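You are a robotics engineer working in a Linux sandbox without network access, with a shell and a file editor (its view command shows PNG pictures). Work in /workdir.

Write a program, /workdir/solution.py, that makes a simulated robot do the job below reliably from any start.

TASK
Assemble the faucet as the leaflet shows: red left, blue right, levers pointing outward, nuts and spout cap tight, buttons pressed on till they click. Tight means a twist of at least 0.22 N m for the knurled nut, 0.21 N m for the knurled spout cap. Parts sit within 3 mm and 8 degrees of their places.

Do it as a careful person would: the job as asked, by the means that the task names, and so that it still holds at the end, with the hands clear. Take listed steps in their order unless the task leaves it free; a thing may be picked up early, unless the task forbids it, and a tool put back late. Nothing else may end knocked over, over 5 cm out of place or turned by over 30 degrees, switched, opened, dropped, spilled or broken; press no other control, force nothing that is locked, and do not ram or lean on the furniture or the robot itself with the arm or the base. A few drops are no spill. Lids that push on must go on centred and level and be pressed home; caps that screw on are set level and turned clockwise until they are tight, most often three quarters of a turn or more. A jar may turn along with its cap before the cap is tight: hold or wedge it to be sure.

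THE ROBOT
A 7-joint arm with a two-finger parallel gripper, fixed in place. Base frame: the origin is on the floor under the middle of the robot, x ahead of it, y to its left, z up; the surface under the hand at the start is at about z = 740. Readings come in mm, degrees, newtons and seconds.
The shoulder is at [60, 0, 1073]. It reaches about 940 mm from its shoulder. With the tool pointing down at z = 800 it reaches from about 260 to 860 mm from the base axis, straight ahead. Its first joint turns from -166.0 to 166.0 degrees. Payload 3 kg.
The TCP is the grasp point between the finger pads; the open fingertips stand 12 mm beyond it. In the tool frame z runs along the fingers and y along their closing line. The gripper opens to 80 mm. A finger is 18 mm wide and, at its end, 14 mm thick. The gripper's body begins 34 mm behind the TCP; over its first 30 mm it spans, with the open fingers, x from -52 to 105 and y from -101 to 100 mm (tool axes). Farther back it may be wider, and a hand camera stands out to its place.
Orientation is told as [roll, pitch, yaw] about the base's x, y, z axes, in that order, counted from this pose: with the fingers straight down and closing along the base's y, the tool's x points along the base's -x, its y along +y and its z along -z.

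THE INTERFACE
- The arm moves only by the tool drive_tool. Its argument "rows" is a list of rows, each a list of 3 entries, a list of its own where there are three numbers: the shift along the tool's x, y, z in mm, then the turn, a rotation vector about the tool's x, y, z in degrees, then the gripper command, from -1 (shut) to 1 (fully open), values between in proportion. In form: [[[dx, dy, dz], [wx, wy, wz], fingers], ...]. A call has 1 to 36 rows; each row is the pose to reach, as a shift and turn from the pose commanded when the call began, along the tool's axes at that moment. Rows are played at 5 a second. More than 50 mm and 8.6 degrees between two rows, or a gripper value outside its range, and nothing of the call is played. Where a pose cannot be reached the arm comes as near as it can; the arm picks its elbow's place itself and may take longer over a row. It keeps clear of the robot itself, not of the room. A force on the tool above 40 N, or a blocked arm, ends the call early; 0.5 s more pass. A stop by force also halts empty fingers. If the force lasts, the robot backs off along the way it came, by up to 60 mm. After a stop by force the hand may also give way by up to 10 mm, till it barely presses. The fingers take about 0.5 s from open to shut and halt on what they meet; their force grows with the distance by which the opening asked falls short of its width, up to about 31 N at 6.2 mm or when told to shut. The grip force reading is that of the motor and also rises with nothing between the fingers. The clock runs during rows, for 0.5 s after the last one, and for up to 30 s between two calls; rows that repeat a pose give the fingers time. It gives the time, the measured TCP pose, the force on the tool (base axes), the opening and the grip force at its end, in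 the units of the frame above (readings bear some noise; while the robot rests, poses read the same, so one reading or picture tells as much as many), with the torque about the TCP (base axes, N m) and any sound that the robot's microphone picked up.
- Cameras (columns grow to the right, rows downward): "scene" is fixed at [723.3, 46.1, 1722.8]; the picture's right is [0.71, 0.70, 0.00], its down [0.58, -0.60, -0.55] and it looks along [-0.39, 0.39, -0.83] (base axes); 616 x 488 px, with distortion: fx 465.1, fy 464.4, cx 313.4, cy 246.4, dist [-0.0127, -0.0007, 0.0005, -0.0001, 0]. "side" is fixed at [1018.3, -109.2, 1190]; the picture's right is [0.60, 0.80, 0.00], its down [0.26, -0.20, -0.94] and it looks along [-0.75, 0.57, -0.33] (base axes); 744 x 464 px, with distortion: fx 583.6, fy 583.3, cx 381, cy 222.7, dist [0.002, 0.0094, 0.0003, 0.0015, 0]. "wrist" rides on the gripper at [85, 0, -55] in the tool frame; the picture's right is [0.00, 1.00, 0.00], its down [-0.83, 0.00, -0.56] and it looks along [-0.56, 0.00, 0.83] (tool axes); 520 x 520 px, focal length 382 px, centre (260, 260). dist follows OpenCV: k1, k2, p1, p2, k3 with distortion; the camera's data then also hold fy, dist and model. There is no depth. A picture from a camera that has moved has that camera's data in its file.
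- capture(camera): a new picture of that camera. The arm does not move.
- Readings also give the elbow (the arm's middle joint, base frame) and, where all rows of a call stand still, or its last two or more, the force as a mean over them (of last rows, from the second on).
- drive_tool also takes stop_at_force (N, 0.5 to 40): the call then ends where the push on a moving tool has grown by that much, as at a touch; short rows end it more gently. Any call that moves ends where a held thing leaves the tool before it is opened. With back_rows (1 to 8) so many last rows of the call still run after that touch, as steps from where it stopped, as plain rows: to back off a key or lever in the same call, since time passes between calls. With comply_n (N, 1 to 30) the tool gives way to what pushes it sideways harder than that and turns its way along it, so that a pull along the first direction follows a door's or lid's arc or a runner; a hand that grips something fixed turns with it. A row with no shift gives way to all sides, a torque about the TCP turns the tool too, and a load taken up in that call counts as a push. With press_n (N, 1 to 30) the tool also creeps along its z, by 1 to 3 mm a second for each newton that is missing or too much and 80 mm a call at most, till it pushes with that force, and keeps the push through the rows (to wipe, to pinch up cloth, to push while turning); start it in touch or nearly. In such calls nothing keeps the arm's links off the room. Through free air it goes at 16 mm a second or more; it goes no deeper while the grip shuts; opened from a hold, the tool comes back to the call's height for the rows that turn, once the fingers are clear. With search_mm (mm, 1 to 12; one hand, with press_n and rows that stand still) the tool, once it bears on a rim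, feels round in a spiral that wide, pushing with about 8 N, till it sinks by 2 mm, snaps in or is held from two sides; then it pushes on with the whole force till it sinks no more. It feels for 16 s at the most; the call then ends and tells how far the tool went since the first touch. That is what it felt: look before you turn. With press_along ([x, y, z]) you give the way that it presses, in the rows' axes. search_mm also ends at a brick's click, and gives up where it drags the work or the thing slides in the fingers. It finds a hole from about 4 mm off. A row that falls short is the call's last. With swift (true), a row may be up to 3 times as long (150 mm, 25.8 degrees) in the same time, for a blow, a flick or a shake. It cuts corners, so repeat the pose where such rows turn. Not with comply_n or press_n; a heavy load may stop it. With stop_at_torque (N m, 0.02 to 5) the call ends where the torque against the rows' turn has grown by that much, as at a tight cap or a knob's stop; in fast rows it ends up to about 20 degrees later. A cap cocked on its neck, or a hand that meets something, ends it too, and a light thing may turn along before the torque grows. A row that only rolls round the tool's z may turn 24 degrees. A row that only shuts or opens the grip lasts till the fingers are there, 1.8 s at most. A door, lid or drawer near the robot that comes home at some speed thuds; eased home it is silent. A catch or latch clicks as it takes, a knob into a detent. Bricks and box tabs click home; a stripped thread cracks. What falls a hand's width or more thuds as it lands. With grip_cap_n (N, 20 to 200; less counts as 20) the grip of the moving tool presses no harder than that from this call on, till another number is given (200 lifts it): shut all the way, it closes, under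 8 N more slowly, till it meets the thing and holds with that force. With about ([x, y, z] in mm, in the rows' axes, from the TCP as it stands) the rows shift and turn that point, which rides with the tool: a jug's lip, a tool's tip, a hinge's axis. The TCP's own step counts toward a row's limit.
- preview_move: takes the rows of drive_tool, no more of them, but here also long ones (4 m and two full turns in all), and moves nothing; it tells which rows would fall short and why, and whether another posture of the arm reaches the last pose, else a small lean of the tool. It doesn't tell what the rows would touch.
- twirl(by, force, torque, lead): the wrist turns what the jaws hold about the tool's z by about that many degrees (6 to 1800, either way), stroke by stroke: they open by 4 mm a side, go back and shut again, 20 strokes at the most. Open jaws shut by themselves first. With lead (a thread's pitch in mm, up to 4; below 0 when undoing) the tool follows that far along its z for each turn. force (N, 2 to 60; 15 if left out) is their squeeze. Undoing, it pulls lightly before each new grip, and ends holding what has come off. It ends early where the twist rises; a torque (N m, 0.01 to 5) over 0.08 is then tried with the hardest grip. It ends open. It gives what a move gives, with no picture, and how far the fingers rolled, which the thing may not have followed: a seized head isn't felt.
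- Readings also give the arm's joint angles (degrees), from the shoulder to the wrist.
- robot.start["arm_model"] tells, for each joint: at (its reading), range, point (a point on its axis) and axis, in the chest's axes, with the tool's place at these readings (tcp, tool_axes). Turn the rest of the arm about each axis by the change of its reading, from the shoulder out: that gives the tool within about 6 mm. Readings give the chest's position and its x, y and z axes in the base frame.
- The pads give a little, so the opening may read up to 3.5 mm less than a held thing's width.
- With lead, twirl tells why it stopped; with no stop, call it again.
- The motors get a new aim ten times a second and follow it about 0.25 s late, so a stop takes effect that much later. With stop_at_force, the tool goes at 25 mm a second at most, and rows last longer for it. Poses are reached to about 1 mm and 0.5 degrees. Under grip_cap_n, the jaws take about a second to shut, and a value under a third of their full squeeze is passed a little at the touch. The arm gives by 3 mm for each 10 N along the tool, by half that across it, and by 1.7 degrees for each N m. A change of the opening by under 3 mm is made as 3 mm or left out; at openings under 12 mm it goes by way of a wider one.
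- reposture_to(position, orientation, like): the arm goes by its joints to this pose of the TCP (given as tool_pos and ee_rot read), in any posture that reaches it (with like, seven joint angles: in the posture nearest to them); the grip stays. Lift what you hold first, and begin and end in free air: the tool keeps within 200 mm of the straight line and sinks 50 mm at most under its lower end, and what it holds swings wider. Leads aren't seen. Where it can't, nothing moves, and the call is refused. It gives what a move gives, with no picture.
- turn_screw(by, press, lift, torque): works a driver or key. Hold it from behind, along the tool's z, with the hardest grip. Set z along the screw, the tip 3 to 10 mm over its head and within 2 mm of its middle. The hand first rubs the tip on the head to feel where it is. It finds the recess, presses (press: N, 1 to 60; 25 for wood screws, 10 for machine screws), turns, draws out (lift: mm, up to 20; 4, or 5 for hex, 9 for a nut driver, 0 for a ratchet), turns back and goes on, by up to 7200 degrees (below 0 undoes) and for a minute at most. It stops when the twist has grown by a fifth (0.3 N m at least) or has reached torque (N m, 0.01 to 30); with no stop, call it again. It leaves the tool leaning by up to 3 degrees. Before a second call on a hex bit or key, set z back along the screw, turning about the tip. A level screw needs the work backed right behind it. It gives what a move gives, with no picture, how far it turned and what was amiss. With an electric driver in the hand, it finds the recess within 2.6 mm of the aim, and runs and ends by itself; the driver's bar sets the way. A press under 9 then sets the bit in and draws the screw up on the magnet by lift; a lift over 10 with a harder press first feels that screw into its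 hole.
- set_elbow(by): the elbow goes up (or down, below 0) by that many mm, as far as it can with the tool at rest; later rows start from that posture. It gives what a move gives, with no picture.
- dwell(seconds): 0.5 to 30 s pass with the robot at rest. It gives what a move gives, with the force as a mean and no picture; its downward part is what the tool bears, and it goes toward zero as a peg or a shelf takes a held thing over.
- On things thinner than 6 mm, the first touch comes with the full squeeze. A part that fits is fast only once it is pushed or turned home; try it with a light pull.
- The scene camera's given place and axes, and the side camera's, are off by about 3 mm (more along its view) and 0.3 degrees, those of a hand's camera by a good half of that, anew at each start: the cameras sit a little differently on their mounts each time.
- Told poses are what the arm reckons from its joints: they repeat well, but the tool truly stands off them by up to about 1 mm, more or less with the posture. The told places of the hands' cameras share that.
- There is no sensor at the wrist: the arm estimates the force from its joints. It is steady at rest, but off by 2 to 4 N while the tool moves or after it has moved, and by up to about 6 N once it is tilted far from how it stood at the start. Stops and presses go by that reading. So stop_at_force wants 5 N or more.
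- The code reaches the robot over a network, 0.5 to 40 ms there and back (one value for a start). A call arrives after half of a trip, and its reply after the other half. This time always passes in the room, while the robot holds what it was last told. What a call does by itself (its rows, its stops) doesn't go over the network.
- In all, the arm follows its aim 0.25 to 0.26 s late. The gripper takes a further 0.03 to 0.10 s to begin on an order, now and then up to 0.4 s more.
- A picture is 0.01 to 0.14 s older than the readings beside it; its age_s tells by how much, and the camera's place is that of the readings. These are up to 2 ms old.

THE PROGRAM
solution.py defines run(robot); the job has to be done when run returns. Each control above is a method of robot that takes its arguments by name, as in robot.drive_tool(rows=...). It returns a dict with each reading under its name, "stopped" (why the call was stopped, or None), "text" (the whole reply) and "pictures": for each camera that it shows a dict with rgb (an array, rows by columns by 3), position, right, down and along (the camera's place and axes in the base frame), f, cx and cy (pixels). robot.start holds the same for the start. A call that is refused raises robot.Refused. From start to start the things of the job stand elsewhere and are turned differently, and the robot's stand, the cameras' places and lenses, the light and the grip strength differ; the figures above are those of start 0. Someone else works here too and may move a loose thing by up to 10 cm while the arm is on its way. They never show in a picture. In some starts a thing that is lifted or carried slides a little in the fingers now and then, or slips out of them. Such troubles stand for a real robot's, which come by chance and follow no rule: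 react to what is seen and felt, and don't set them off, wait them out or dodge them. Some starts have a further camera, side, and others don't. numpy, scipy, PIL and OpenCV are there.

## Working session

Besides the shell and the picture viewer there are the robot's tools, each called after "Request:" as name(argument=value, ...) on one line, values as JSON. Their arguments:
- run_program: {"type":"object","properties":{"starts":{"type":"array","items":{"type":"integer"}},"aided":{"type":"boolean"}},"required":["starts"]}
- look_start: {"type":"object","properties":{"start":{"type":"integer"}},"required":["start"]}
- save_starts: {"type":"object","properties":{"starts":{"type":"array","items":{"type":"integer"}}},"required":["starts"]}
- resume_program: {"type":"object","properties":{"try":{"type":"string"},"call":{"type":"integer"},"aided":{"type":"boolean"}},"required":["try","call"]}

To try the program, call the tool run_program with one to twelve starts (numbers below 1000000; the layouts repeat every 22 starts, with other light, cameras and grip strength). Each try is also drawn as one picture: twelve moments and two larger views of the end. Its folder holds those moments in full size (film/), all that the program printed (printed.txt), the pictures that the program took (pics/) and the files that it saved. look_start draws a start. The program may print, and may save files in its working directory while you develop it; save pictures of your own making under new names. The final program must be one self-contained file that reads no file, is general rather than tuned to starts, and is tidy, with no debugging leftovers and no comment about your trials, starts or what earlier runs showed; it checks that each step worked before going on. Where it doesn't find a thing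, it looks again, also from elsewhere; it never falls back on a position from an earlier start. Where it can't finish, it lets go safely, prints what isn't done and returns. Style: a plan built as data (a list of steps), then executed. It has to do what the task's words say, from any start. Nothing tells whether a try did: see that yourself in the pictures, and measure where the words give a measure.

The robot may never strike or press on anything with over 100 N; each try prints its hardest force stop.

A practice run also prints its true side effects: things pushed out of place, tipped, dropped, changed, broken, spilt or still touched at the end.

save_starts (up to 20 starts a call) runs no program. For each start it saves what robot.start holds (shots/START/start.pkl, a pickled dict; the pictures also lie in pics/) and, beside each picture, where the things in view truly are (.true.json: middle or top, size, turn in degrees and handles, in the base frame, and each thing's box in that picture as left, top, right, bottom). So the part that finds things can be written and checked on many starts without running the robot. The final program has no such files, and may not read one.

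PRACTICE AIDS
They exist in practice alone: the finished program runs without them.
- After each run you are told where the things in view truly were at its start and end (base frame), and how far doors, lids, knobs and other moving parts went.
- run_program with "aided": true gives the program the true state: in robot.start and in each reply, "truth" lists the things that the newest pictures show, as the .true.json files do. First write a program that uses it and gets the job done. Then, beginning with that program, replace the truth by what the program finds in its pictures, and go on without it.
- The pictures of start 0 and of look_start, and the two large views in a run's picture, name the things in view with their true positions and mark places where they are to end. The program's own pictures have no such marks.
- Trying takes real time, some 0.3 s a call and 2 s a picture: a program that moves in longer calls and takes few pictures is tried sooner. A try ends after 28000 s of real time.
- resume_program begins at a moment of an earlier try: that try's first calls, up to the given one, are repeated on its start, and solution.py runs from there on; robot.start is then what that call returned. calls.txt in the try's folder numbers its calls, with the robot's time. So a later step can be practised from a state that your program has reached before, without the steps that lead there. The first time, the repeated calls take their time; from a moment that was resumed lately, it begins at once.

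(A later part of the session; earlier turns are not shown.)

Request:
resume_program(try="030_start93", call=264, aided=true)

```text
start 93: the program ran to its end; ended at 1108 s after 332 calls; force stops 0; side effects: none; picture: runs/032_start93/film.png
truly, at the start (base frame, mm): base ring middle [188.0, 479.0, 744.0], turned -112.0 degrees; base ring middle [250.0, 331.0, 744.0], turned 90.0 degrees; base ring middle [-79.0, 586.0, 744.0], turned -142.0 degrees; red cartridge middle [428.0, 527.0, 780.0], turned 165.0 degrees; bell cover middle [350.0, 828.0, 763.0], turned 8.0 degrees; lever handle middle [128.0, 567.0, 749.0], turned 42.0 degrees; blue cartridge middle [343.0, 293.0, 780.0], turned -47.0 degrees; bell cover middle [16.0, 624.0, 763.0], turned 21.0 degrees; lever handle middle [149.0, 730.0, 749.0], turned -125.0 degrees; spout middle [622.0, 156.0, 777.0], turned -53.0 degrees; lift rod middle [554.0, 228.0, 790.0], turned -53.0 degrees; knurled nut middle [280.0, 614.0, 750.0], turned -15.0 degrees; red button middle [357.0, 228.0, 746.0], turned -30.0 degrees; knurled nut middle [190.0, 628.0, 750.0], turned -127.0 degrees; blue button middle [433.0, 132.0, 746.0], turned 6.0 degrees; knurled spout cap middle [523.0, 58.0, 750.0], turned -174.0 degrees
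truly, at the end (base frame, mm): base ring middle [342.0, 486.0, 816.0], turned 113.0 degrees; base ring middle [346.0, 345.0, 744.0], turned -55.0 degrees; base ring middle [-79.0, 586.0, 744.0], turned -142.0 degrees; red cartridge middle [342.0, 486.0, 854.0], turned 136.0 degrees; bell cover middle [350.0, 828.0, 763.0], turned 8.0 degrees; lever handle middle [128.0, 567.0, 749.0], turned 42.0 degrees; blue cartridge middle [343.0, 294.0, 780.0], turned -47.0 degrees; bell cover middle [16.0, 624.0, 763.0], turned 21.0 degrees; lever handle middle [149.0, 730.0, 749.0], turned -125.0 degrees; spout middle [622.0, 156.0, 777.0], turned -53.0 degrees; lift rod middle [554.0, 228.0, 790.0], turned -53.0 degrees; knurled nut middle [280.0, 614.0, 750.0], turned -15.0 degrees; red button middle [347.0, 224.0, 746.0], turned -26.0 degrees; knurled nut middle [190.0, 628.0, 750.0], turned -127.0 degrees; blue button middle [433.0, 132.0, 746.0], turned 6.0 degrees; knurled spout cap middle [523.0, 58.0, 750.0], turned -174.0 degrees
[21] found -15 80 -62 t90 
red cartridge: the fingers stand at 0 mm, so they do not hold the red cartridge
[62] found 4 66 -62 t90 
[79] drag True
[102] found -96 93 -63 t91 
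[120] put ROUGH t91
red cartridge: the fingers stand at 7 mm, so they do not hold the red cartridge
 [153]  thud
[265] found 80 -149 -61 t89 
[286] put  t89
[332] red cartridge
real 713 cpu 466 calls 332 pics 63 MB 375
```

```bash
cd /workdir; ls; wc -l src/* dev/build.py dev/tail.py; cat dev/build.py; cat dev/tail.py
```

```text
dev
pics
runs
shots
solution.py
src
start0
tmp
   123 src/a_base.py
   192 src/b_hand.py
   121 src/c_view.py
   204 src/d_shapes.py
   137 src/e_match.py
   253 src/e_parts.py
    74 src/f_room.py
   137 src/g_move.py
   170 src/h_survey.py
   150 src/i_grasp.py
   270 src/j_handle.py
   273 src/k_job.py
    11 src/l_run.py
     4 dev/build.py
   110 dev/tail.py
  2229 total
import glob,sys
parts=[open(f).read().strip('\n') for f in sorted(glob.glob('/workdir/src/*.py'))]
for f in sys.argv[1:]: parts.append(open(f'/workdir/dev/{f}.py').read().strip('\n'))
open('/workdir/solution.py','w').write('\n\n\n'.join(parts)+'\n')
# ======================= development harness =======================
import pickle as _pickle, time as _time, traceback as _tb
np.set_printoptions(suppress=True, precision=2, linewidth=200)
CAP, LOUD = 1600, False
LOG = {"calls": [], "views": [], "notes": []}
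def _slim(r): return {k: v for k, v in r.items() if k not in ("pictures",)}
class _Proxy:
    def __init__(s, r): s._r = r; s.start = r.start; s.Refused = r.Refused; LOG["start"] = _slim(r.start)
    def __getattr__(s, n):
        f = getattr(s._r, n)
        def g(**kw):
            t = _time.time()
            if len(LOG['calls']) > CAP: raise RuntimeError('too many calls')
            try: r = f(**kw)
            except s.Refused as x: print(f"   [{len(LOG['calls'])}] {n} REFUSED {str(x)[:200]}"); raise
            e = _slim(r); e["real"] = _time.time() - t
            for cam, p in (r.get("pictures") or {}).items():
                e["pic"] = dict(p, rgb=None, cam=cam); cv2.imwrite(f"v{len(LOG['calls'])}.png", np.asarray(p["rgb"]))
            LOG["calls"].append((n, kw, e))
            why = str(r.get("stopped") or "")
            dull = ("stop_at_torque" in kw and "torque" in why) or "changed by as much" in why or "rose to the torque" in why or not why
            if not dull or r.get("heard") not in (None, ["snap"], "snap"):
                print(f" [{len(LOG['calls'])}] {why.split(':', 1)[-1][:32]} {r.get('heard') or ''}")
            return r
        return g
_photo = Arm.photograph
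def _photograph(self):
    v = _photo(self); v.index = len(LOG["calls"]) - 1
    LOG["views"].append((v.index, v.tool, v.opening)); return v
Arm.photograph = _photograph
def note(*a):
    print(f"[{len(LOG['calls'])}]", *a)
def _state(job):
    return dict(mount=job.arm.mount, area=job.work_area, things=[(t.kind, t.pose, t.seated, t.doubt) for t in (job.deck, job.leaflet, *job.loose) if t])
def _wrap(body):
    def run(robot):
        t = _time.time()
        try: body(_Proxy(robot))
        except Exception: print(_tb.format_exc())
        finally:
            _pickle.dump(LOG, open("log.pkl", "wb"))
            print("real", round(_time.time() - t), "cpu", round(_time.process_time()), "calls", len(LOG["calls"]), "pics", len(LOG["views"]), "MB", __import__("resource").getrusage(0).ru_maxrss // 1024)
    return run
LOG["marks"] = []; LOG["states"] = {}
def _spy(cls, name, tell):
    f = getattr(cls, name)
    def g(self, *a, **k):
        before = tell(self, None, None, *a)
        r = f(self, *a, **k); tell(self, before, r, *a); return r
    setattr(cls, name, g)
def _grasp(self, before, r):
    if before is None: return self.grip.grasp
    now = self.grip.grasp
    d = difference(inverse(before), inverse(now)); rot = inverse(before)[:3, :3]
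    LOG["marks"].append(("grasp", len(LOG["calls"]), self.held.kind, before, now, r))
    tcp = carry(inverse(now) @ before, [0, 0, 0])
    if np.linalg.norm(tcp) > 4 or np.linalg.norm(d[1]) > 5: note("  in hand", self.held.kind, tcp.round(1), (rot @ d[1]).round(1))
_spy(Handler, "check_grasp", _grasp)
def _rec(self, before, r, part, views):
    if before is None: return part.pose
    m = marks_of(part.shape, part.pose, views, others=self.things(part))[0]; d = part.pose[:3, 3] - before[:3, 3]
    LOG["marks"].append(("recognise", len(LOG["calls"]), part.kind, before, part.pose, m))
    if LOUD and (m < 0.4 or np.linalg.norm(d) > 3): note("  saw", part.kind, round(m, 2), d.round(1))
_spy(Surveyor, "recognise", _rec)
def _seat(self, before, r, part, step, *_):
    if before is None: return 1
    home = self.seat(step, step.home); d = difference(home, part.pose)
    LOG["marks"].append(("seat", len(LOG["calls"]), part.kind, home, part.pose, r, _state(self)))
    if r and (d[0][2] > 2 or np.linalg.norm(d[1]) > 4): note("  seat", part.kind, d[0].round(1), d[1].round(1))
_spy(Fitter, "find_on_seat", _seat)
def _pick(self, before, r, part, views, grips):
    if before is None:
        LOG["marks"].append(("pick", len(LOG["calls"]), part.kind, [tuple(g._replace(aim=tuple(g.aim))) for g in grips], _state(self))); return 1
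_spy(Handler, "pick", _pick)
def _hunt(self, before, r, part):
    if before is None: return part.pose
    truth = [o for c in LOG["calls"][-6:] for o in c[2].get("truth") or [] if part.kind in o["name"]]
    o = min(truth, key=lambda o: np.linalg.norm(part.middle - o["centre"])) if truth else None
    bad = o and (np.linalg.norm(part.middle - o["centre"]) > 4 or abs(o["tilt"] - tilt_of(part.pose)) > 6) and f"TRUE {np.linalg.norm(part.middle - o['centre']):.0f}mm t{o['tilt']}"
    note("found", *carry(inverse(self.deck.pose), part.middle).round().astype(int), f"t{tilt_of(part.pose):.0f}", bad or "")
_spy(Surveyor, "hunt", _hunt)
def _load(j, state):
    j.arm.mount, j.work_area = state["mount"], state["area"]; j.loose = []
    for kind, pose, seated, i in state["things"]:
        t = Thing(kind, pose, STANCES[i].doubt if isinstance(i, int) else i); t.seated = seated
        if kind in ("deck", "leaflet"): setattr(j, kind, t)
        else: j.loose.append(t)

def _wind(self, before, r, part, step):
    if before is None: return 1
    if not 1080 < part.wound < 1135: note("  wound", round(part.wound), TW)
    TW.clear()
_spy(Fitter, "wind", _wind)
TW = []
def _stroke(self, before, r, part, arc):
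    if before is None: return 1
    if abs(r) > 0.1: TW.append(round(float(r), 2))
_spy(Fitter, "stroke", _stroke)

def _put(self, before, r, aim):
    if before is None: note("put", "ROUGH" * int(self.grip.play != 4), f"t{tilt_of(aim.goals[0]):.0f}"); return 1
_spy(Handler, "put_down", _put)
def _drag(self, before, r, part, aims):
    if before is None: return 1
    note("drag", r)
_spy(Handler, "drag", _drag)
_print = print
def print(*a):
    s = " ".join(map(str, a))
    if not s.endswith(": done") and "DROP" not in s.split(":")[-1][:6]: _print(s.replace("the arm was stopped on its way: ", "")[:110 if "Traceback" not in s else None])
```

```bash
cd /workdir; cat src/a_base.py src/b_hand.py src/c_view.py
```

```text
"""Assembles the vanity faucet in the order of its leaflet.

Lengths are in mm, angles in degrees. A pose is a 4 x 4 matrix in the base frame. The deck's frame
has its origin at the foot of the middle shank, x towards the blue valve, y towards the leaflet. A
part's frame has its origin in the middle of its underside, z along its bore, and x along its lever,
keys or tube.
"""
from collections import namedtuple
from functools import cached_property, lru_cache
from itertools import compress, islice

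import cv2
import numpy as np
from scipy.ndimage import maximum_filter1d
from scipy.spatial import ConvexHull
from scipy.spatial.transform import Rotation

UP = np.array([0.0, 0.0, 1.0])
TABLE_Z, TABLE_HALF_LENGTH, TABLE_FRONT, TABLE_BACK = 740.0, 640.0, -280.0, 435.0
DECK_HEIGHT = 72.0
VALVE_X = 102.0


class Trouble(Exception):
    """One attempt at a step went wrong."""
    weight = 1


class Impasse(Trouble):
    """A trouble that another attempt is unlikely to get round."""
    weight = 5


# ------------------------------------------------------------------------------------ geometry

def unit(v):
    v = np.asarray(v, float)
    return v / (np.linalg.norm(v, axis=-1, keepdims=True) + 1e-12)


def ramp(value, low, high):
    return np.clip((value - low) / (high - low), 0, 1)


def wrap(angle, middle=0.0):
    return (angle - middle + 180.0) % 360.0 - 180.0 + middle


def bearing(v):
    return np.degrees(np.arctan2(v[1], v[0]))


def towards(angle):
    return np.array([np.cos(np.radians(angle)), np.sin(np.radians(angle)), 0.0])


def frame(origin=(0, 0, 0), yaw=0.0, pitch=0.0, roll=0.0):
    pose = np.eye(4)
    pose[:3, :3] = Rotation.from_euler("ZYX", [yaw, pitch, roll], degrees=True).as_matrix()
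    pose[:3, 3] = origin
    return pose


FINGERS_DOWN = np.diag([-1.0, 1.0, -1.0, 1.0])


def tool_frame(origin, yaw, pitch=0.0, roll=0.0):
    """With a pitch above zero the hand leans towards its yaw and the camera rises over the TCP."""
    return frame(origin, yaw, pitch, roll) @ FINGERS_DOWN


def tool_angles(pose):
    return Rotation.from_matrix((pose @ FINGERS_DOWN)[:3, :3]).as_euler("ZYX", degrees=True)


def inverse(pose):
    result = np.eye(4)
    result[:3, :3] = pose[:3, :3].T
    result[:3, 3] = -pose[:3, :3].T @ pose[:3, 3]
    return result


def carry(pose, points):
    return np.asarray(points, float) @ pose[:3, :3].T + pose[:3, 3]


def shifted(pose, shift):
    result = pose.copy()
    result[:3, 3] += shift
    return result


def turned(pose, rotvec, about):
    motion = np.eye(4)
    motion[:3, :3] = Rotation.from_rotvec(rotvec, degrees=True).as_matrix()
    motion[:3, 3] = about - motion[:3, :3] @ about
    return motion @ pose


def nudged(pose, twist):
    motion = np.eye(4)
    motion[:3, :3] = Rotation.from_rotvec(twist[3:], degrees=True).as_matrix()
    motion[:3, 3] = twist[:3]
    return pose @ motion


def difference(start, end):
    """Shift and rotation vector from one pose to another, in the axes of the first."""
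    step = inverse(start) @ end
    return step[:3, 3], Rotation.from_matrix(step[:3, :3]).as_rotvec(degrees=True)


def tilt_of(pose):
    return np.degrees(np.arccos(np.clip(pose[2, 2], -1, 1)))


def lattice(*axes):
    return np.stack(np.meshgrid(*axes, indexing="ij"), -1).reshape(-1, len(axes)).astype(float)


def span(half, step):
    count = int(half // step)
    return np.arange(-count, count + 1) * float(step)
# ------------------------------------------------------------------------------- hand and arm

CAMERA_MOUNT = np.array([[0.0, -0.82708, -0.56208, 85.0],
                         [1.0, 0.0, 0.0, 0.0],
                         [0.0, -0.56208, 0.82708, -55.0],
                         [0.0, 0.0, 0.0, 1.0]])
CAMERA_SLANT = 34.2
FINGER_TIP = 12.0
PALM = 34.5
BODY_BOXES = [((-21, 21), (-96, 96), (-42, -PALM)), ((-27, 27), (-102, 102), (-62, -42)),
              ((-33, 33), (-104, 104), (-104, -62)), ((-53, -30), (-19, 19), (-86, -43)),
              ((72, 115), (-17, 17), (-90, -48)), ((30, 80), (-8, 8), (-104, -68)),
              ((-52, 52), (-52, 52), (-240, -104))]


def finger_boxes(opening):
    """Each box is its ranges along the tool's x, y and z."""
    half = opening / 2
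    boxes = [((-9, 9), (half, half + 14.5), (-7, FINGER_TIP)),
             ((-10, 10), (half + 7, half + 21), (-17, -7)),
             ((-11, 11), (half + 10, half + 27), (-PALM, -17))]
    return boxes + [(x, (-y[1], -y[0]), z) for x, y, z in boxes]


def box_skin(boxes, step):
    skins = []
    for box in boxes:
        points = lattice(*[np.linspace(a, b, int(np.ceil((b - a) / step)) + 1) for a, b in box])
        low, high = np.array(box, float).T
        skins.append(points[((points == low) | (points == high)).any(1)])
    return np.vstack(skins)


BODY_SKIN = np.vstack([box_skin(BODY_BOXES[:1], 7), box_skin(BODY_BOXES[1:-1], 11),
                       box_skin(BODY_BOXES[-1:], 26)])
LINK_SKIN = 55 * np.vstack([-UP, *[np.cos(dip) * towards(angle) - np.sin(dip) * UP
                                   for dip in (0, np.pi / 4) for angle in range(0, 360, 45)]])
UPPER_ARM, FOREARM, FOREARM_KINK, WRIST_OFFSET, HAND_LENGTH = 326.6, 392.8, 12.1, 88.0, 207.0

MAST = np.array([-160.0, 170.0])
FELL_SHORT = "it fell short of its aim"

Posture = namedtuple("Posture", "wrist forearm hinge stretch roll bend twist")


@lru_cache(maxsize=None)
def finger_skin(opening, step=5.0):
    return box_skin(finger_boxes(opening), step)


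def riding(poses, points):
    points, poses = points.astype(np.float32), poses.astype(np.float32)
    return points @ poses[:, :3, :3].transpose(0, 2, 1) + poses[:, None, :3, 3]


def posture_for(shoulder, poses):
    """How the arm stands, with its elbow up, at each of the poses."""
    def dot(a, b):
        return (a * b).sum(-1)

    def square_to(v, axis):
        return unit(v - dot(v, axis)[:, None] * axis)

    along = poses[:, :3, 2]
    flange = poses[:, :3, 3] - HAND_LENGTH * along
    offset = square_to(unit((flange - shoulder) * [1, 1, 0]) + 0.3 * UP, along)
    for _ in range(6):
        wrist = flange - WRIST_OFFSET * offset
        stretch, line = np.linalg.norm(wrist - shoulder, axis=1), unit(wrist - shoulder)
        cosine = (stretch ** 2 + FOREARM ** 2 - UPPER_ARM ** 2) / (2 * stretch * FOREARM)
        dip = np.arccos(np.clip(cosine, -1, 1))[:, None] + np.radians(FOREARM_KINK)
        forearm = np.cos(dip) * line - np.sin(dip) * square_to(UP, line)
        offset = square_to(forearm, along)
    hinge = unit(np.cross(forearm, along))
    roll = np.arccos(np.clip(dot(hinge, unit(np.cross(UP, line))), -1, 1))
    bend = np.arccos(np.clip(dot(forearm, along), -1, 1))
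    twist = np.arctan2(dot(offset, poses[:, :3, 1]), -dot(offset, poses[:, :3, 0]))
    return Posture(wrist, forearm, hinge, stretch, np.degrees(roll), np.degrees(bend),
                   wrap(np.degrees(twist), -45))


def line_between(start, end, step, turn=7.5):
    shift, rotvec = difference(start, end)
    count = max(1, int(np.ceil(np.linalg.norm(shift) / step)), int(np.ceil(np.linalg.norm(rotvec) / turn)))
    return [nudged(start, np.append(shift, rotvec) * k / count) for k in range(1, count + 1)]


class Arm:
    """The robot's controls, in poses of the base frame."""

    def __init__(self, robot):
        self.robot, self.reading = robot, robot.start
        self.shoulder = np.add(robot.start["chest position"], robot.start["arm_model"]["point"][1])
        self.mount, self.heard = CAMERA_MOUNT, ""
        self.fingers = min(self.opening / 40 - 1, 1.0)

    @property
    def pose(self):
        roll, pitch, yaw = self.reading["ee_rot"]
        return tool_frame(self.reading["tool_pos"], yaw, pitch, roll)

    @property
    def opening(self):
        return self.reading["opening"]

    def strain(self, poses):
        """0 where the arm is at ease, 1 or more at the end of its reach or of a joint's range."""
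        arm = posture_for(self.shoulder, poses)
        return (np.maximum((arm.stretch - 620) / 94, 0) ** 4 + np.maximum(arm.stretch - 714, 0) / 5
                + np.maximum((330 - arm.stretch) / 90, 0) ** 2
                + np.maximum((40 - arm.bend) / 28, 0) ** 2 + np.maximum((arm.roll - 50) / 60, 0) ** 2
                + np.maximum((abs(arm.twist + 45) - 115) / 42, 0) ** 2
                + np.maximum((290 - np.linalg.norm(arm.wrist[:, :2] - MAST, axis=1)) / 110, 0) ** 2)

    def link_points(self, poses):
        """Points on the undersides of balls that cover the wrist and the forearm."""
        arm = posture_for(self.shoulder, poses)
        return np.concatenate([(arm.wrist + side * arm.hinge - back * arm.forearm)[:, None] + LINK_SKIN
                               for back, sides in ((0, 80), (60, 70), (120, 45), (180, 20), (240, 10))
                               for side in (-sides, 0, sides)], 1)

    def rows(self, path):
        """The path as rows; their turns run on past half a circle."""
        here, rows, turn = self.pose, [], np.zeros(3)
        for pose in path:
            shift, rotvec = difference(here, pose)
            turn = min(rotvec, rotvec - 360 * unit(rotvec), key=lambda way: np.linalg.norm(way - turn))
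            rows.append([shift.tolist(), turn.tolist(), self.fingers])
        return rows

    def drive(self, path, **options):
        self.reading = self.robot.drive_tool(rows=self.rows(path), **options)
        self.heard += str(self.reading.get("heard") or "")
        return self.reading["stopped"]

    def can_follow(self, path):
        picked = np.unique(np.linspace(0, len(path) - 1, 36).round().astype(int))
        try:
            return "would fall short" not in self.robot.preview_move(rows=self.rows([path[k] for k in picked]))
        except self.robot.Refused:
            return False

    def follow(self, waypoints, step=45.0, turn=7.5, **options):
        """Goes through the waypoints. Tells why it was stopped, or None."""
        path = [self.pose]
        for waypoint in waypoints:
            path += line_between(path[-1], waypoint, step, turn)
        for first in range(1, len(path), 22):
            shift, rotvec = difference(self.pose, path[first - 1])
            if np.linalg.norm(shift) > 4.5 or np.linalg.norm(rotvec) > 1.0 + 7.5 - turn:
                return FELL_SHORT
            if self.drive(path[first:first + 22], **options):
                return self.reading["stopped"]
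        shift, rotvec = difference(self.pose, path[-1])
        return FELL_SHORT if np.linalg.norm(shift) > 5 or np.linalg.norm(rotvec) > 2.5 else None

    def settle(self, pose, within=0.5):
        for _ in range(4):
            shift, rotvec = difference(self.pose, pose)
            if np.linalg.norm(shift) < within and np.linalg.norm(rotvec) < 0.6:
                return
            self.follow([pose, pose])

    def reposture(self, pose, like):
        yaw, pitch, roll = tool_angles(pose)
        try:
            self.reading = self.robot.reposture_to(position=pose[:3, 3].tolist(), orientation=[roll, pitch, yaw],
                                                   like=like)
        except self.robot.Refused:
            return FELL_SHORT
        return self.reading["stopped"]

    def open(self, opening):
        self.fingers = float(np.clip(opening / 40 - 1, -1, 1))
        self.drive([self.pose] * 3)

    def photograph(self):
        self.reading = self.robot.dwell(seconds=0.5)
        picture = self.robot.capture(camera="wrist")["pictures"]["wrist"]
        return View(picture, self.pose, self.mount, self.opening)

    def fixed_view(self):
        return View(self.robot.capture(camera="scene")["pictures"]["scene"])

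    def push(self, force, path=None, **options):
        """Presses straight down."""
        return self.drive(path or [self.pose] * 8, press_n=force, press_along=(-self.pose[2, :3]).tolist(), **options)

    def twirl(self, **options):
        self.reading = self.robot.twirl(**options)
        self.fingers = min(self.opening / 40 - 1, 1.0)
        return self.reading["stopped"]
# ------------------------------------------------------------------------------------ pictures

def sample(image, uv, beyond=0):
    """Bilinear look-up at pixel positions of any shape."""
    flat = uv.reshape(-1, 2).astype(np.float32)
    flat = np.vstack([flat, np.zeros((-len(flat) % 1024, 2), np.float32)]).reshape(-1, 1024, 2)
    values = cv2.remap(image, flat, None, cv2.INTER_LINEAR, borderValue=(beyond,) * 4)
    return values.reshape((-1,) + image.shape[2:])[:uv.size // 2].reshape(uv.shape[:-1] + image.shape[2:])


class Chart:
    """Values from -1 to 1 for each pixel, packed into bytes; 0 beyond the border."""

    def __init__(self, values):
        self.packed = np.round(127 * values + 128).astype(np.uint8)

    def at(self, uv):
        return (sample(self.packed, uv, 128) - np.float32(128)) / 127

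    def values(self):
        return (self.packed - np.float32(128)) / 127


def edge_field(image, softness=0.035):
    """Direction of the edge at each pixel as a doubled-angle vector, of length 1 at a clear edge."""
    gx = cv2.Sobel(image, cv2.CV_32F, 1, 0, scale=1 / 8)
    gy = cv2.Sobel(image, cv2.CV_32F, 0, 1, scale=1 / 8)
    xx, yy, xy = (gx * gx).mean(-1), (gy * gy).mean(-1), (gx * gy).mean(-1)
    return np.dstack([xx - yy, 2 * xy]) / (xx + yy + softness ** 2)[..., None]


class View:
    """A picture and the place it was taken from."""

    def __init__(self, picture, tool=None, mount=None, opening=80.0):
        self.picture, self.rgb = picture, np.asarray(picture["rgb"], np.uint8)
        self.focal = np.array([picture["f"], picture.get("fy", picture["f"])])
        self.centre = np.array([picture["cx"], picture["cy"]])
        self.tool, self.opening, self.covers = tool, opening, []
        if tool is None:
            self.pose = np.eye(4)
            self.pose[:3] = np.array([picture[k] for k in ("right", "down", "along", "position")]).T
        else:
            self.pose = tool @ mount

    @property
    def eye(self):
        return self.pose[:3, 3]

    def without(self, covers):
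        """The same view, blind wherever one of these convex sets of points shows."""
        view = View(self.picture, self.tool, self.tool is not None and inverse(self.tool) @ self.pose, self.opening)
        view.covers = list(covers)
        return view

    def project(self, points):
        local = (points - self.eye) @ self.pose[:3, :3]
        return self.centre + self.focal * local[..., :2] / np.maximum(local[..., 2:], 1.0)

    def pixels(self, points):
        return np.clip(self.project(points), -3e4, 3e4).round().astype(np.int32)

    def on_plane(self, uv, z):
        flat = (np.asarray(uv, float) - self.centre) / self.focal
        ray = np.concatenate([flat, np.ones(flat.shape[:-1] + (1,))], -1) @ self.pose[:3, :3].T
        return self.eye + ray * (z - self.eye[2]) / np.minimum(ray[..., 2:], -1e-3)

    def pixel_size(self, point):
        return max((point - self.eye) @ self.pose[:3, 2], 1.0) / self.focal[0]

    def shows(self, points):
        return sample(self.unhidden, self.project(points)) == 1

    @cached_property
    def unhidden(self):
        """1 where the picture shows the room, 0 on the fingers and at its border."""
        mask = np.zeros(self.rgb.shape[:2], np.uint8)
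        mask[3:-3, 3:-3] = 1
        fingers = [] if self.tool is None else finger_boxes(self.opening)
        for corners in [carry(self.tool, lattice(*box)) for box in fingers] + self.covers:
            cv2.fillConvexPoly(mask, cv2.convexHull(self.pixels(corners)), 0)
        return cv2.erode(mask, np.ones((5, 5), np.uint8))

    def smooth(self):
        return cv2.GaussianBlur(self.rgb.astype(np.float32), (0, 0), 0.7)

    def masked(self, layers):
        """The layers where the room shows, and as a last layer where that is."""
        return np.dstack([layers, np.ones_like(self.unhidden)]) * self.unhidden[..., None]

    @cached_property
    def edges_by_roughness(self):
        edges = self.masked(edge_field(np.log(self.smooth() + 20)))
        return [Chart(edges), *[Chart(cv2.GaussianBlur(edges, (0, 0), blur)) for blur in (1.0, 2.2)]]

    def strong_edges(self):
        """Near 1 at edges that are much stronger than wood grain."""
        return np.linalg.norm(edge_field(np.log(self.smooth() + 20), 0.08), axis=-1) * self.unhidden

    @cached_property
    def busy(self):
        return Chart(cv2.blur(self.strong_edges(), (21, 21)))

    @cached_property
    def colours(self):
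        """How much each pixel looks like each material, from 0 to 1."""
        smooth = self.smooth()
        red, green, blue = np.moveaxis(np.log(smooth + 8), -1, 0)
        warm, yellow = red - green, green - blue
        maps = {"red": ramp(warm - yellow, 0.35, 0.65) * ramp(warm, 0.5, 0.7),
                "blue": ramp(blue - red, 0.35, 0.65),
                "brass": ramp(yellow - warm, 0.15, 0.35) * ramp(yellow, 0.35, 0.55),
                "pale": ramp(-abs(red - blue), -0.5, -0.3) * ramp(smooth.min(-1), 60, 100)}
        return {name: Chart(self.masked(layer)) for name, layer in maps.items()}

    def blobs(self, colour, smallest=3):
        """Middles and areas, in pixels, of the patches of one colour."""
        mask = (self.colours[colour].values()[..., 0] > 0.5).astype(np.uint8)
        _, _, stats, middles = cv2.connectedComponentsWithStats(mask)
        keep = stats[1:, cv2.CC_STAT_AREA] >= smallest
        return middles[1:][keep], stats[1:, cv2.CC_STAT_AREA][keep]
```

```bash
cd /workdir; cat src/d_shapes.py src/e_match.py
```

```text
# -------------------------------------------------------------------------------------- shapes

def circle(radius, z, x=0.0, y=0.0):
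    angles = np.radians(np.arange(0, 361, 10))
    return np.column_stack([x + radius * np.cos(angles), y + radius * np.sin(angles), 0 * angles + z])


def rectangle(x, y, z):
    return lattice(x, y, [z])[[0, 1, 3, 2, 0]]


def square(width, z):
    return rectangle((-width / 2, width / 2), (-width / 2, width / 2), z)


def spread(line, step):
    """Evenly spaced points on a polyline, and its direction at each."""
    legs = np.diff(line, axis=0)
    marks = np.append(0, np.cumsum(np.linalg.norm(legs, axis=1)))
    count = max(int(marks[-1] / step), 4)
    wanted = (np.arange(count) + 0.5) * marks[-1] / count
    leg = np.searchsorted(marks, wanted) - 1
    directions = unit(legs[leg])
    return line[leg] + (wanted - marks[leg])[:, None] * directions, directions


def balls_met(balls, eye, points):
    """For each point and each ball (x, y, z, radius), whether the line of sight runs through the ball."""
    middles = balls[:, :3] - eye
    return (middles ** 2).sum(1) - (unit(points - eye) @ middles.T) ** 2 < balls[:, 3] ** 2


class Solid:
    """A convex body, given by its corners."""

    def __init__(self, corners, colour=None):
        self.corners, self.colour = np.asarray(corners, float), colour
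        self.low, self.high = self.corners.min(0), self.corners.max(0)
        self.middle = (self.low + self.high) / 2
        self.radius = np.linalg.norm(self.corners - self.middle, axis=1).max()

    @cached_property
    def faces(self):
        return np.unique(ConvexHull(self.corners).equations.round(4), axis=0)

    def distance(self, points):
        return (points @ self.faces[:, :3].T + self.faces[:, 3]).max(-1)

    def tops(self, pose, spots):
        """Height of its top over each spot (x, y), and 0 beside it."""
        normals = self.faces[:, :3] @ pose[:3, :3].T
        room = normals @ pose[:3, 3] - self.faces[:, 3] - spots @ normals[:, :2].T
        upper = normals[:, 2] > 1e-3
        tops = (room[:, upper] / normals[upper, 2]).min(1)
        return np.where((room - tops[:, None] * normals[:, 2] > -0.5).all(1), tops, 0)

    def hides(self, eye, points):
        offsets = self.faces[:, 3] + 0.3
        first, last = self.faces[:, :3] @ eye + offsets, points @ self.faces[:, :3].T + offsets
        crossing = first / (first - last + 1e-9)
        return np.where(first > last, crossing, 0).max(1) < np.where(first > last, 1, crossing).min(1)

    def outline(self, eye):
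        ahead = unit(self.middle - eye)
        across = np.linalg.svd(ahead[None])[2][1:]
        rays = self.corners - eye
        flat = 1000 * rays @ across.T / np.maximum(rays @ ahead, 1.0)[:, None]
        order = cv2.convexHull(flat.astype(np.float32), returnPoints=False)[:, 0]
        return self.corners[np.append(order, order[0])]


def lathed(profile, colour=None, at=(0, 0)):
    return Solid(np.vstack([circle(radius, z, *at) for radius, z in profile]), colour)


def block(x, y, z, colour=None):
    return Solid(lattice(x, y, z), colour)


def pipe(*balls, colour=None):
    """The hull of balls (x, z, radius) in the part's middle plane."""
    ball = np.vstack([circle(np.cos(a), np.sin(a))[:-1:2] for a in np.radians(span(90, 22.5))])
    return Solid(np.vstack([np.array([x, 0, z]) + radius * ball[:, [0, 2, 1]] for x, z, radius in balls]), colour)


def hidden_by(things, eye, points):
    return np.any([np.zeros(len(points), bool)] + [thing.shape.hides(thing.pose, eye, points) for thing in things], 0)


Sketch = namedtuple("Sketch", "points tangents weight paints")


class Shape:
    """Convex solids, and lines on their faces that show as edges. underside: radii of circles there."""

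    def __init__(self, solids, lines=(), outlined=True, underside=()):
        self.solids, self.lines, self.outlined = list(solids), list(lines), outlined
        self.underside = [circle(radius, 0) for radius in underside]
        self.corners = np.vstack([solid.corners for solid in self.solids])
        self.middle = (self.corners.min(0) + self.corners.max(0)) / 2
        self.radius = np.linalg.norm(self.corners - self.middle, axis=1).max()
        self.balls = np.array([[*solid.middle, solid.radius] for solid in self.solids])

    @cached_property
    def hub(self):
        """Those of its solids that stand on its axis."""
        return Shape([solid for solid in self.solids if abs(solid.middle[:2]).max() < 0.1])

    @cached_property
    def filling(self):
        """Points all through it."""
        points = lattice(*[np.arange(low, high, 1.5) for low, high in zip(self.corners.min(0), self.corners.max(0))])
        return points[np.any([solid.distance(points) < 0.5 for solid in self.solids], 0)]

    def hides(self, pose, eye, points, but=None):
        eye, points = (eye - pose[:3, 3]) @ pose[:3, :3], (points - pose[:3, 3]) @ pose[:3, :3]
        hidden, met = np.zeros(len(points), bool), balls_met(self.balls, eye, points)
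        for k in np.flatnonzero(met.any(0)):
            if self.solids[k] is not but:
                hidden[met[:, k]] |= self.solids[k].hides(eye, points[met[:, k]])
        return hidden

    def sketch(self, pose, view, step, others=()):
        """The edges and coloured spots that a view should show; others are things in the way."""
        balls = np.reshape([[*other.middle, other.shape.radius + self.radius] for other in others], (-1, 4))
        others = list(compress(others, balls_met(balls, view.eye, carry(pose, [self.middle]))[0]))
        eye = carry(inverse(pose), view.eye)
        outlines = [spread(solid.outline(eye), step) for solid in self.solids]
        lines = self.lines + (self.underside if eye[2] < 0 else [])
        edges = [spread(line, step) for line in lines] + (outlines if self.outlined else [])
        points = carry(pose, np.vstack([edge[0] for edge in edges]))
        tangents = np.vstack([edge[1] for edge in edges]) @ pose[:3, :3].T
        own = ~self.hides(pose, view.eye, points)
        seen = own & ~hidden_by(others, view.eye, points)
        paints = []
        for solid, (rim, _) in zip(self.solids, outlines):
            if solid.colour:
                spots = carry(pose, rim[::2] + 0.35 * (solid.middle - rim[::2]))
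                hidden = self.hides(pose, view.eye, spots, solid) | hidden_by(others, view.eye, spots)
                paints.append((solid.colour, spots[~hidden]))
        return Sketch(points[seen], tangents[seen], 1 / max(own.sum(), 1), paints)


def cartridge_shape(colour):
    keys = [block(x, (-2, 2), (19, 23)) for x in ((-15, -9), (9, 15))]
    return Shape([lathed([(10, 0), (10, 30)], colour), lathed([(6.25, 30), (6.25, 52)], "brass"),
                  block((-4, 4), (-4, 4), (52, 72)), lathed([(3, 72), (3, 80)]), *keys],
                 [circle(10, 30), circle(6.25, 52), square(8, 72), circle(3, 80)])


def button_shape(colour):
    return Shape([lathed([(9.5, 0), (9.5, 9.7), (6.5, 11.2), (2, 12)], colour)], underside=(9.2, 3.3))


SPOUT_TUBE = [(14, 22, 10.2), (38, 30, 10.2), (75, 51, 8.8), (91, 52, 8.5), (101, 45.5, 8.5), (108, 33, 8.5)]
LEVER_HUB = lathed([(12.15, 0), (13.5, 1.3), (13.5, 16.7), (12.15, 18)])
LEVER_HANDLE = pipe((25.5, 11, 4.1), (50, 11, 5.7), (54.6, 11, 3.8), colour="pale")
SPOUT_HUB = lathed([(18.5, 0), (18.5, 44.6), (17.1, 46)])
SHAPES = {
    "ring": Shape([lathed([(27, 0), (27, 7.6), (25.6, 9)])], [circle(25.6, 9), circle(16.33, 9)],
                  underside=(26.7, 16.8)),
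    "nut": Shape([lathed([(20.3, 0), (20.3, 19), (19.2, 20)], "brass")],
                 [circle(19.2, 20), circle(7, 20)], underside=(20, 16.8)),
    "bell": Shape([lathed([(24.3, 0), (24.3, 24), (22.5, 32), (18.5, 40), (12.65, 47)])],
                  [circle(12.65, 47), circle(6.86, 47)], underside=(24, 21.3)),
    "lever": Shape([LEVER_HUB, pipe((14, 11, 3.3), (22, 11, 3.3)), LEVER_HANDLE],
                   [circle(12.15, 18), square(8.3, 18), square(8.3, 0)], underside=[12.15]),
    "red cartridge": cartridge_shape("red"),
    "blue cartridge": cartridge_shape("blue"),
    "red button": button_shape("red"),
    "blue button": button_shape("blue"),
    "cap": Shape([lathed([(15, 0), (15, 13), (12.5, 16.5), (8, 19), (2, 20)])], [circle(13.5, 16.7)],
                 underside=(14.7, 6.8)),
    "rod": Shape([lathed([(2.5, 0), (2.5, 69)]), lathed([(4.5, 69), (7, 74), (7, 83), (4.5, 88)])],
                 [circle(4.5, 88)]),
    "spout": Shape([SPOUT_HUB, lathed([(20.5, 0), (20.5, 4)]), lathed([(7.5, 30.5), (7.5, 40.5)], at=(-35, 0)),
                    *[pipe(a, b) for a, b in zip(SPOUT_TUBE, SPOUT_TUBE[1:])]],
                   [circle(17.1, 46), square(14.5, 46), square(14.5, 0), circle(7.5, 40.5, -35),
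                    circle(5, 40.5, -35)], underside=[20.2]),
}
DECK_X, DECK_Y = (-150.2, 150.2), (-45.3, 58.4)
DECK_TOP = rectangle(DECK_X, DECK_Y, 0)
FITTINGS = [*[lathed([(16, 0), (16, 24.2)], "brass", (x, 0)) for x in (-VALVE_X, VALVE_X)],
            lathed([(16, 0), (16, 6.8)]), block((-7, 7), (-7, 7), (7, 52), "brass"), lathed([(5.9, 52), (5.9, 68)])]
DECK_FROM_AFAR = Shape([block(DECK_X, DECK_Y, (-1, 0), "pale"), *FITTINGS], [DECK_TOP], outlined=False)
DOTS = {"red": (-VALVE_X, -36), "blue": (VALVE_X, -36)}
BRACKETS = [*[block((x - 11.5, x + 11.5), (-12, 12), (-DECK_HEIGHT, -69)) for x in (-162, 162)],
            *[lathed([(5, -69), (5, -66)], at=(x, 0)) for x in (-162, 162)]]
WALLS = [block((x - 7.6, x + 7.6), DECK_Y, (-DECK_HEIGHT, -16)) for x in (-142.6, 142.6)]
TAILS = [lathed([(9, -60), (14, -45), (14, -16)], at=(x, 0)) for x in (-VALVE_X, 0, VALVE_X)]
DECK = Shape([block(DECK_X, DECK_Y, (-16, 0)), *FITTINGS, *BRACKETS, *WALLS, *TAILS,
              *[lathed([(6.25, 0), (6.25, 0.1)], colour, at) for colour, at in DOTS.items()]],
             [DECK_TOP, *[circle(6.25, 0.1, *at) for at in DOTS.values()], circle(5.45, 0, 0, 35), circle(5.9, 67.9),
              *[circle(radius, z, x) for radius, z in ((15.37, 25.9), (10.53, 24.4)) for x in (-VALVE_X, VALVE_X)]],
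             outlined=False)
TRAY = Shape([block((-50, 141), (-25, 99), (0, 6)), block((-14, 14), (-14, 14), (6, 45)),
              block((-50, 54), (43, 89), (6, 18.5)), block((94, 106), (44, 56), (6, 35))],
             [circle(10.5, 18.5, -25.5, 65), circle(10.5, 18.5, 29.5, 65), circle(3.5, 45)])
LEAFLET = Shape([Solid([(x, y, z) for x in (-209, 209) for y, z in ((0, 0), (135, 272), (270, 0))], "pale")],
                [np.array([[-209, 0, 0], [209, 0, 0], [209, 135, 272], [-209, 135, 272], [-209, 0, 0]], float)],
                outlined=False)
SHAPES.update(deck=DECK, tray=TRAY, leaflet=LEAFLET)


# ------------------------------------------------------------------------------------ matching

NO_SHIFT = np.zeros((1, 3))


def image_normals(view, sketch):
    uv = view.project(sketch.points)
    return uv, unit(view.project(sketch.points + 0.2 * sketch.tangents) - uv)[:, ::-1] * [1, -1]


def marks_of(shape, pose, views, shifts=NO_SHIFT, others=(), rough=0):
    """How well the views show the shape at each shift from the pose, from 0 to 1."""
    hits, seen = np.zeros((2, len(shifts)))
    painted = {}
    for view in views:
        step = rough * max(shape.radius / 12, 2.0) or max(2 * view.pixel_size(pose[:3, 3]), shape.radius / 50)
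        sketch = shape.sketch(pose, view, step, others)
        if len(sketch.points) < 4:
            continue
        across, down = image_normals(view, sketch)[1].T
        expected = np.column_stack([across * across - down * down, 2 * across * down])
        field = view.edges_by_roughness[rough].at(view.project(sketch.points + shifts[:, None]))
        hits += (field[..., :2] * expected).sum((1, 2)) * sketch.weight
        seen += field[..., 2].sum(1) * sketch.weight
        for colour, spots in sketch.paints:
            if len(spots):
                found = view.colours[colour].at(view.project(spots + shifts[:, None])).sum(1)
                painted[colour] = painted.get(colour, 0) + found
    marks = np.maximum(hits, 0) / np.maximum(seen, np.clip(0.6 * len(views), 0.6, 1.4))
    for found in painted.values():
        marks *= np.minimum(1.0, 0.15 + 1.7 * (found[:, 0] + 0.3) / (found[:, 1] + 0.6))
    return marks


def sweep(shape, poses, views, shifts, others=(), rough=1):
    """The best mark and pose among the poses, each tried at all shifts."""
    marks = np.array([marks_of(shape, pose, views, shifts, others, rough) for pose in poses])
    best, shift = np.unravel_index(marks.argmax(), marks.shape)
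    return marks.max(), shifted(poses[best], shifts[shift])


def by_mark(found):
    return found[0]


def level_shifts(half, step, heights=(0,)):
    return lattice(span(half, step), span(half, step), heights)


def yawed(pose, angles):
    return [turned(pose, angle * UP, pose[:3, 3]) for angle in angles]


def climb(shape, pose, views, others):
    """Betters a rough pose by small turns and shifts, as long as its mark rises."""
    for angle, step, rough in ((9, 3, 2), (4.5, 1.5, 1), (2.5, 1, 1)):
        turns, shifts, best = np.vstack([np.eye(3), -np.eye(3), [0, 0, 0]]), lattice(*[span(2, 1)] * 3), 0
        for _ in range(6):
            poses = [turned(pose, angle * turn, carry(pose, shape.middle)) for turn in turns]
            mark, pose = sweep(shape, poses, views, step * shifts, others, rough)
            if mark < best + 0.003:
                break
            best = mark
    return pose


def edge_planes(shape, pose, view, reach, others):
    """Model points, and for each the plane through the eye and the edge found near it.

    The normals are scaled so that distances from the planes come out in pixels."""
    sketch = shape.sketch(pose, view, max(2.5 * view.pixel_size(pose[:3, 3]), shape.radius / 80), others)
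    if len(sketch.points) < 4:
        return np.zeros((0, 3)), np.zeros((0, 3)), np.zeros(0), np.zeros(0)
    uv, normals = image_normals(view, sketch)
    offsets = span(reach + 1, 0.5)
    profile = sample(view.smooth(), uv[:, None] + offsets[:, None] * normals[:, None])
    slope = np.linalg.norm(profile[:, 2:] - profile[:, :-2], axis=-1) / (profile[:, 1:-1].mean(-1) + 60)
    before, middle, after = slope[:, :-2], slope[:, 1:-1], slope[:, 2:]
    peaks = (middle >= before) & (middle > after)
    merit = peaks * np.minimum(middle, 0.25) * np.exp(-(offsets[2:-2] / reach) ** 2)
    best = np.arange(len(uv)), merit.argmax(1)
    bend = np.minimum(before - 2 * middle + after, -1e-6)
    misses = offsets[2:-2][best[1]] + 0.25 * ((before - after) / bend)[best] * peaks[best]
    weights = np.clip((middle * peaks)[best] / 0.1 - 0.3, 0, 1) * view.shows(sketch.points)
    moved = [view.project(sketch.points + 0.1 * axis) - uv for axis in np.eye(3)]
    gradients = np.column_stack([10 * (shift * normals).sum(1) for shift in moved])
    return sketch.points, gradients, misses, weights


def twist_rows(points, gradients, pose):
    """Change of each miss with a shift and a turn (degrees) in the axes of the pose."""
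    turning = np.radians(np.cross(points - pose[:3, 3], gradients))
    return np.hstack([gradients @ pose[:3, :3], turning @ pose[:3, :3]])


def robust_step(rows, misses, weights, doubt, so_far, reach):
    """One least-squares step that leaves stray edges out and keeps near the first guess."""
    scaled = rows * doubt
    step = np.zeros(len(doubt))
    for _ in range(6):
        trust = weights / (1 + ((misses - scaled @ step) / (0.3 * reach)) ** 2) ** 2
        step = np.linalg.solve(scaled.T @ (trust[:, None] * scaled) + np.eye(len(doubt)),
                               scaled.T @ (trust * misses) - so_far / np.maximum(doubt, 1e-9))
    return step * doubt


def fit(shape, pose, views, doubt, others=(), pivot=None, reaches=(3, 2.5, 2, 1.5, 1.5)):
    """Draws a pose onto the edges. doubt: its spread along and about the axes of the pivot."""
    pivot = pose if pivot is None else pivot
    held = inverse(pivot) @ pose
    so_far = np.zeros(6)
    for reach in reaches if views else ():
        found = [edge_planes(shape, pivot @ held, view, reach, others) for view in views]
        points, gradients, misses, weights = map(np.concatenate, zip(*found))
        step = robust_step(twist_rows(points, gradients, pivot), misses, weights,
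                           np.array(doubt, float), so_far, reach)
        pivot, so_far = nudged(pivot, step), so_far + step
    return pivot @ held


def fit_deck_and_mount(deck, mount, views):
    """The deck's pose and the camera's place on the hand, from views of the deck from all round."""
    doubt = np.array([10, 10, 5, 0.1, 0.1, 3, 3, 3, 3, 0.4, 0.4, 0.4])
    so_far = np.zeros(12)
    for reach in (8, 6, 4, 3, 2, 1.5, 1.5):
        found = []
        for view in views:
            points, gradients, misses, weights = edge_planes(DECK, deck, view, reach, ())
            rows = np.hstack([twist_rows(points, gradients, deck), -twist_rows(points, gradients, view.pose)])
            found.append((rows, misses, weights))
        step = robust_step(*map(np.concatenate, zip(*found)), doubt, so_far, reach)
        deck, mount, so_far = nudged(deck, step[:6]), nudged(mount, step[6:]), so_far + step
        for view in views:
            view.pose = view.tool @ mount
    return deck, mount
```

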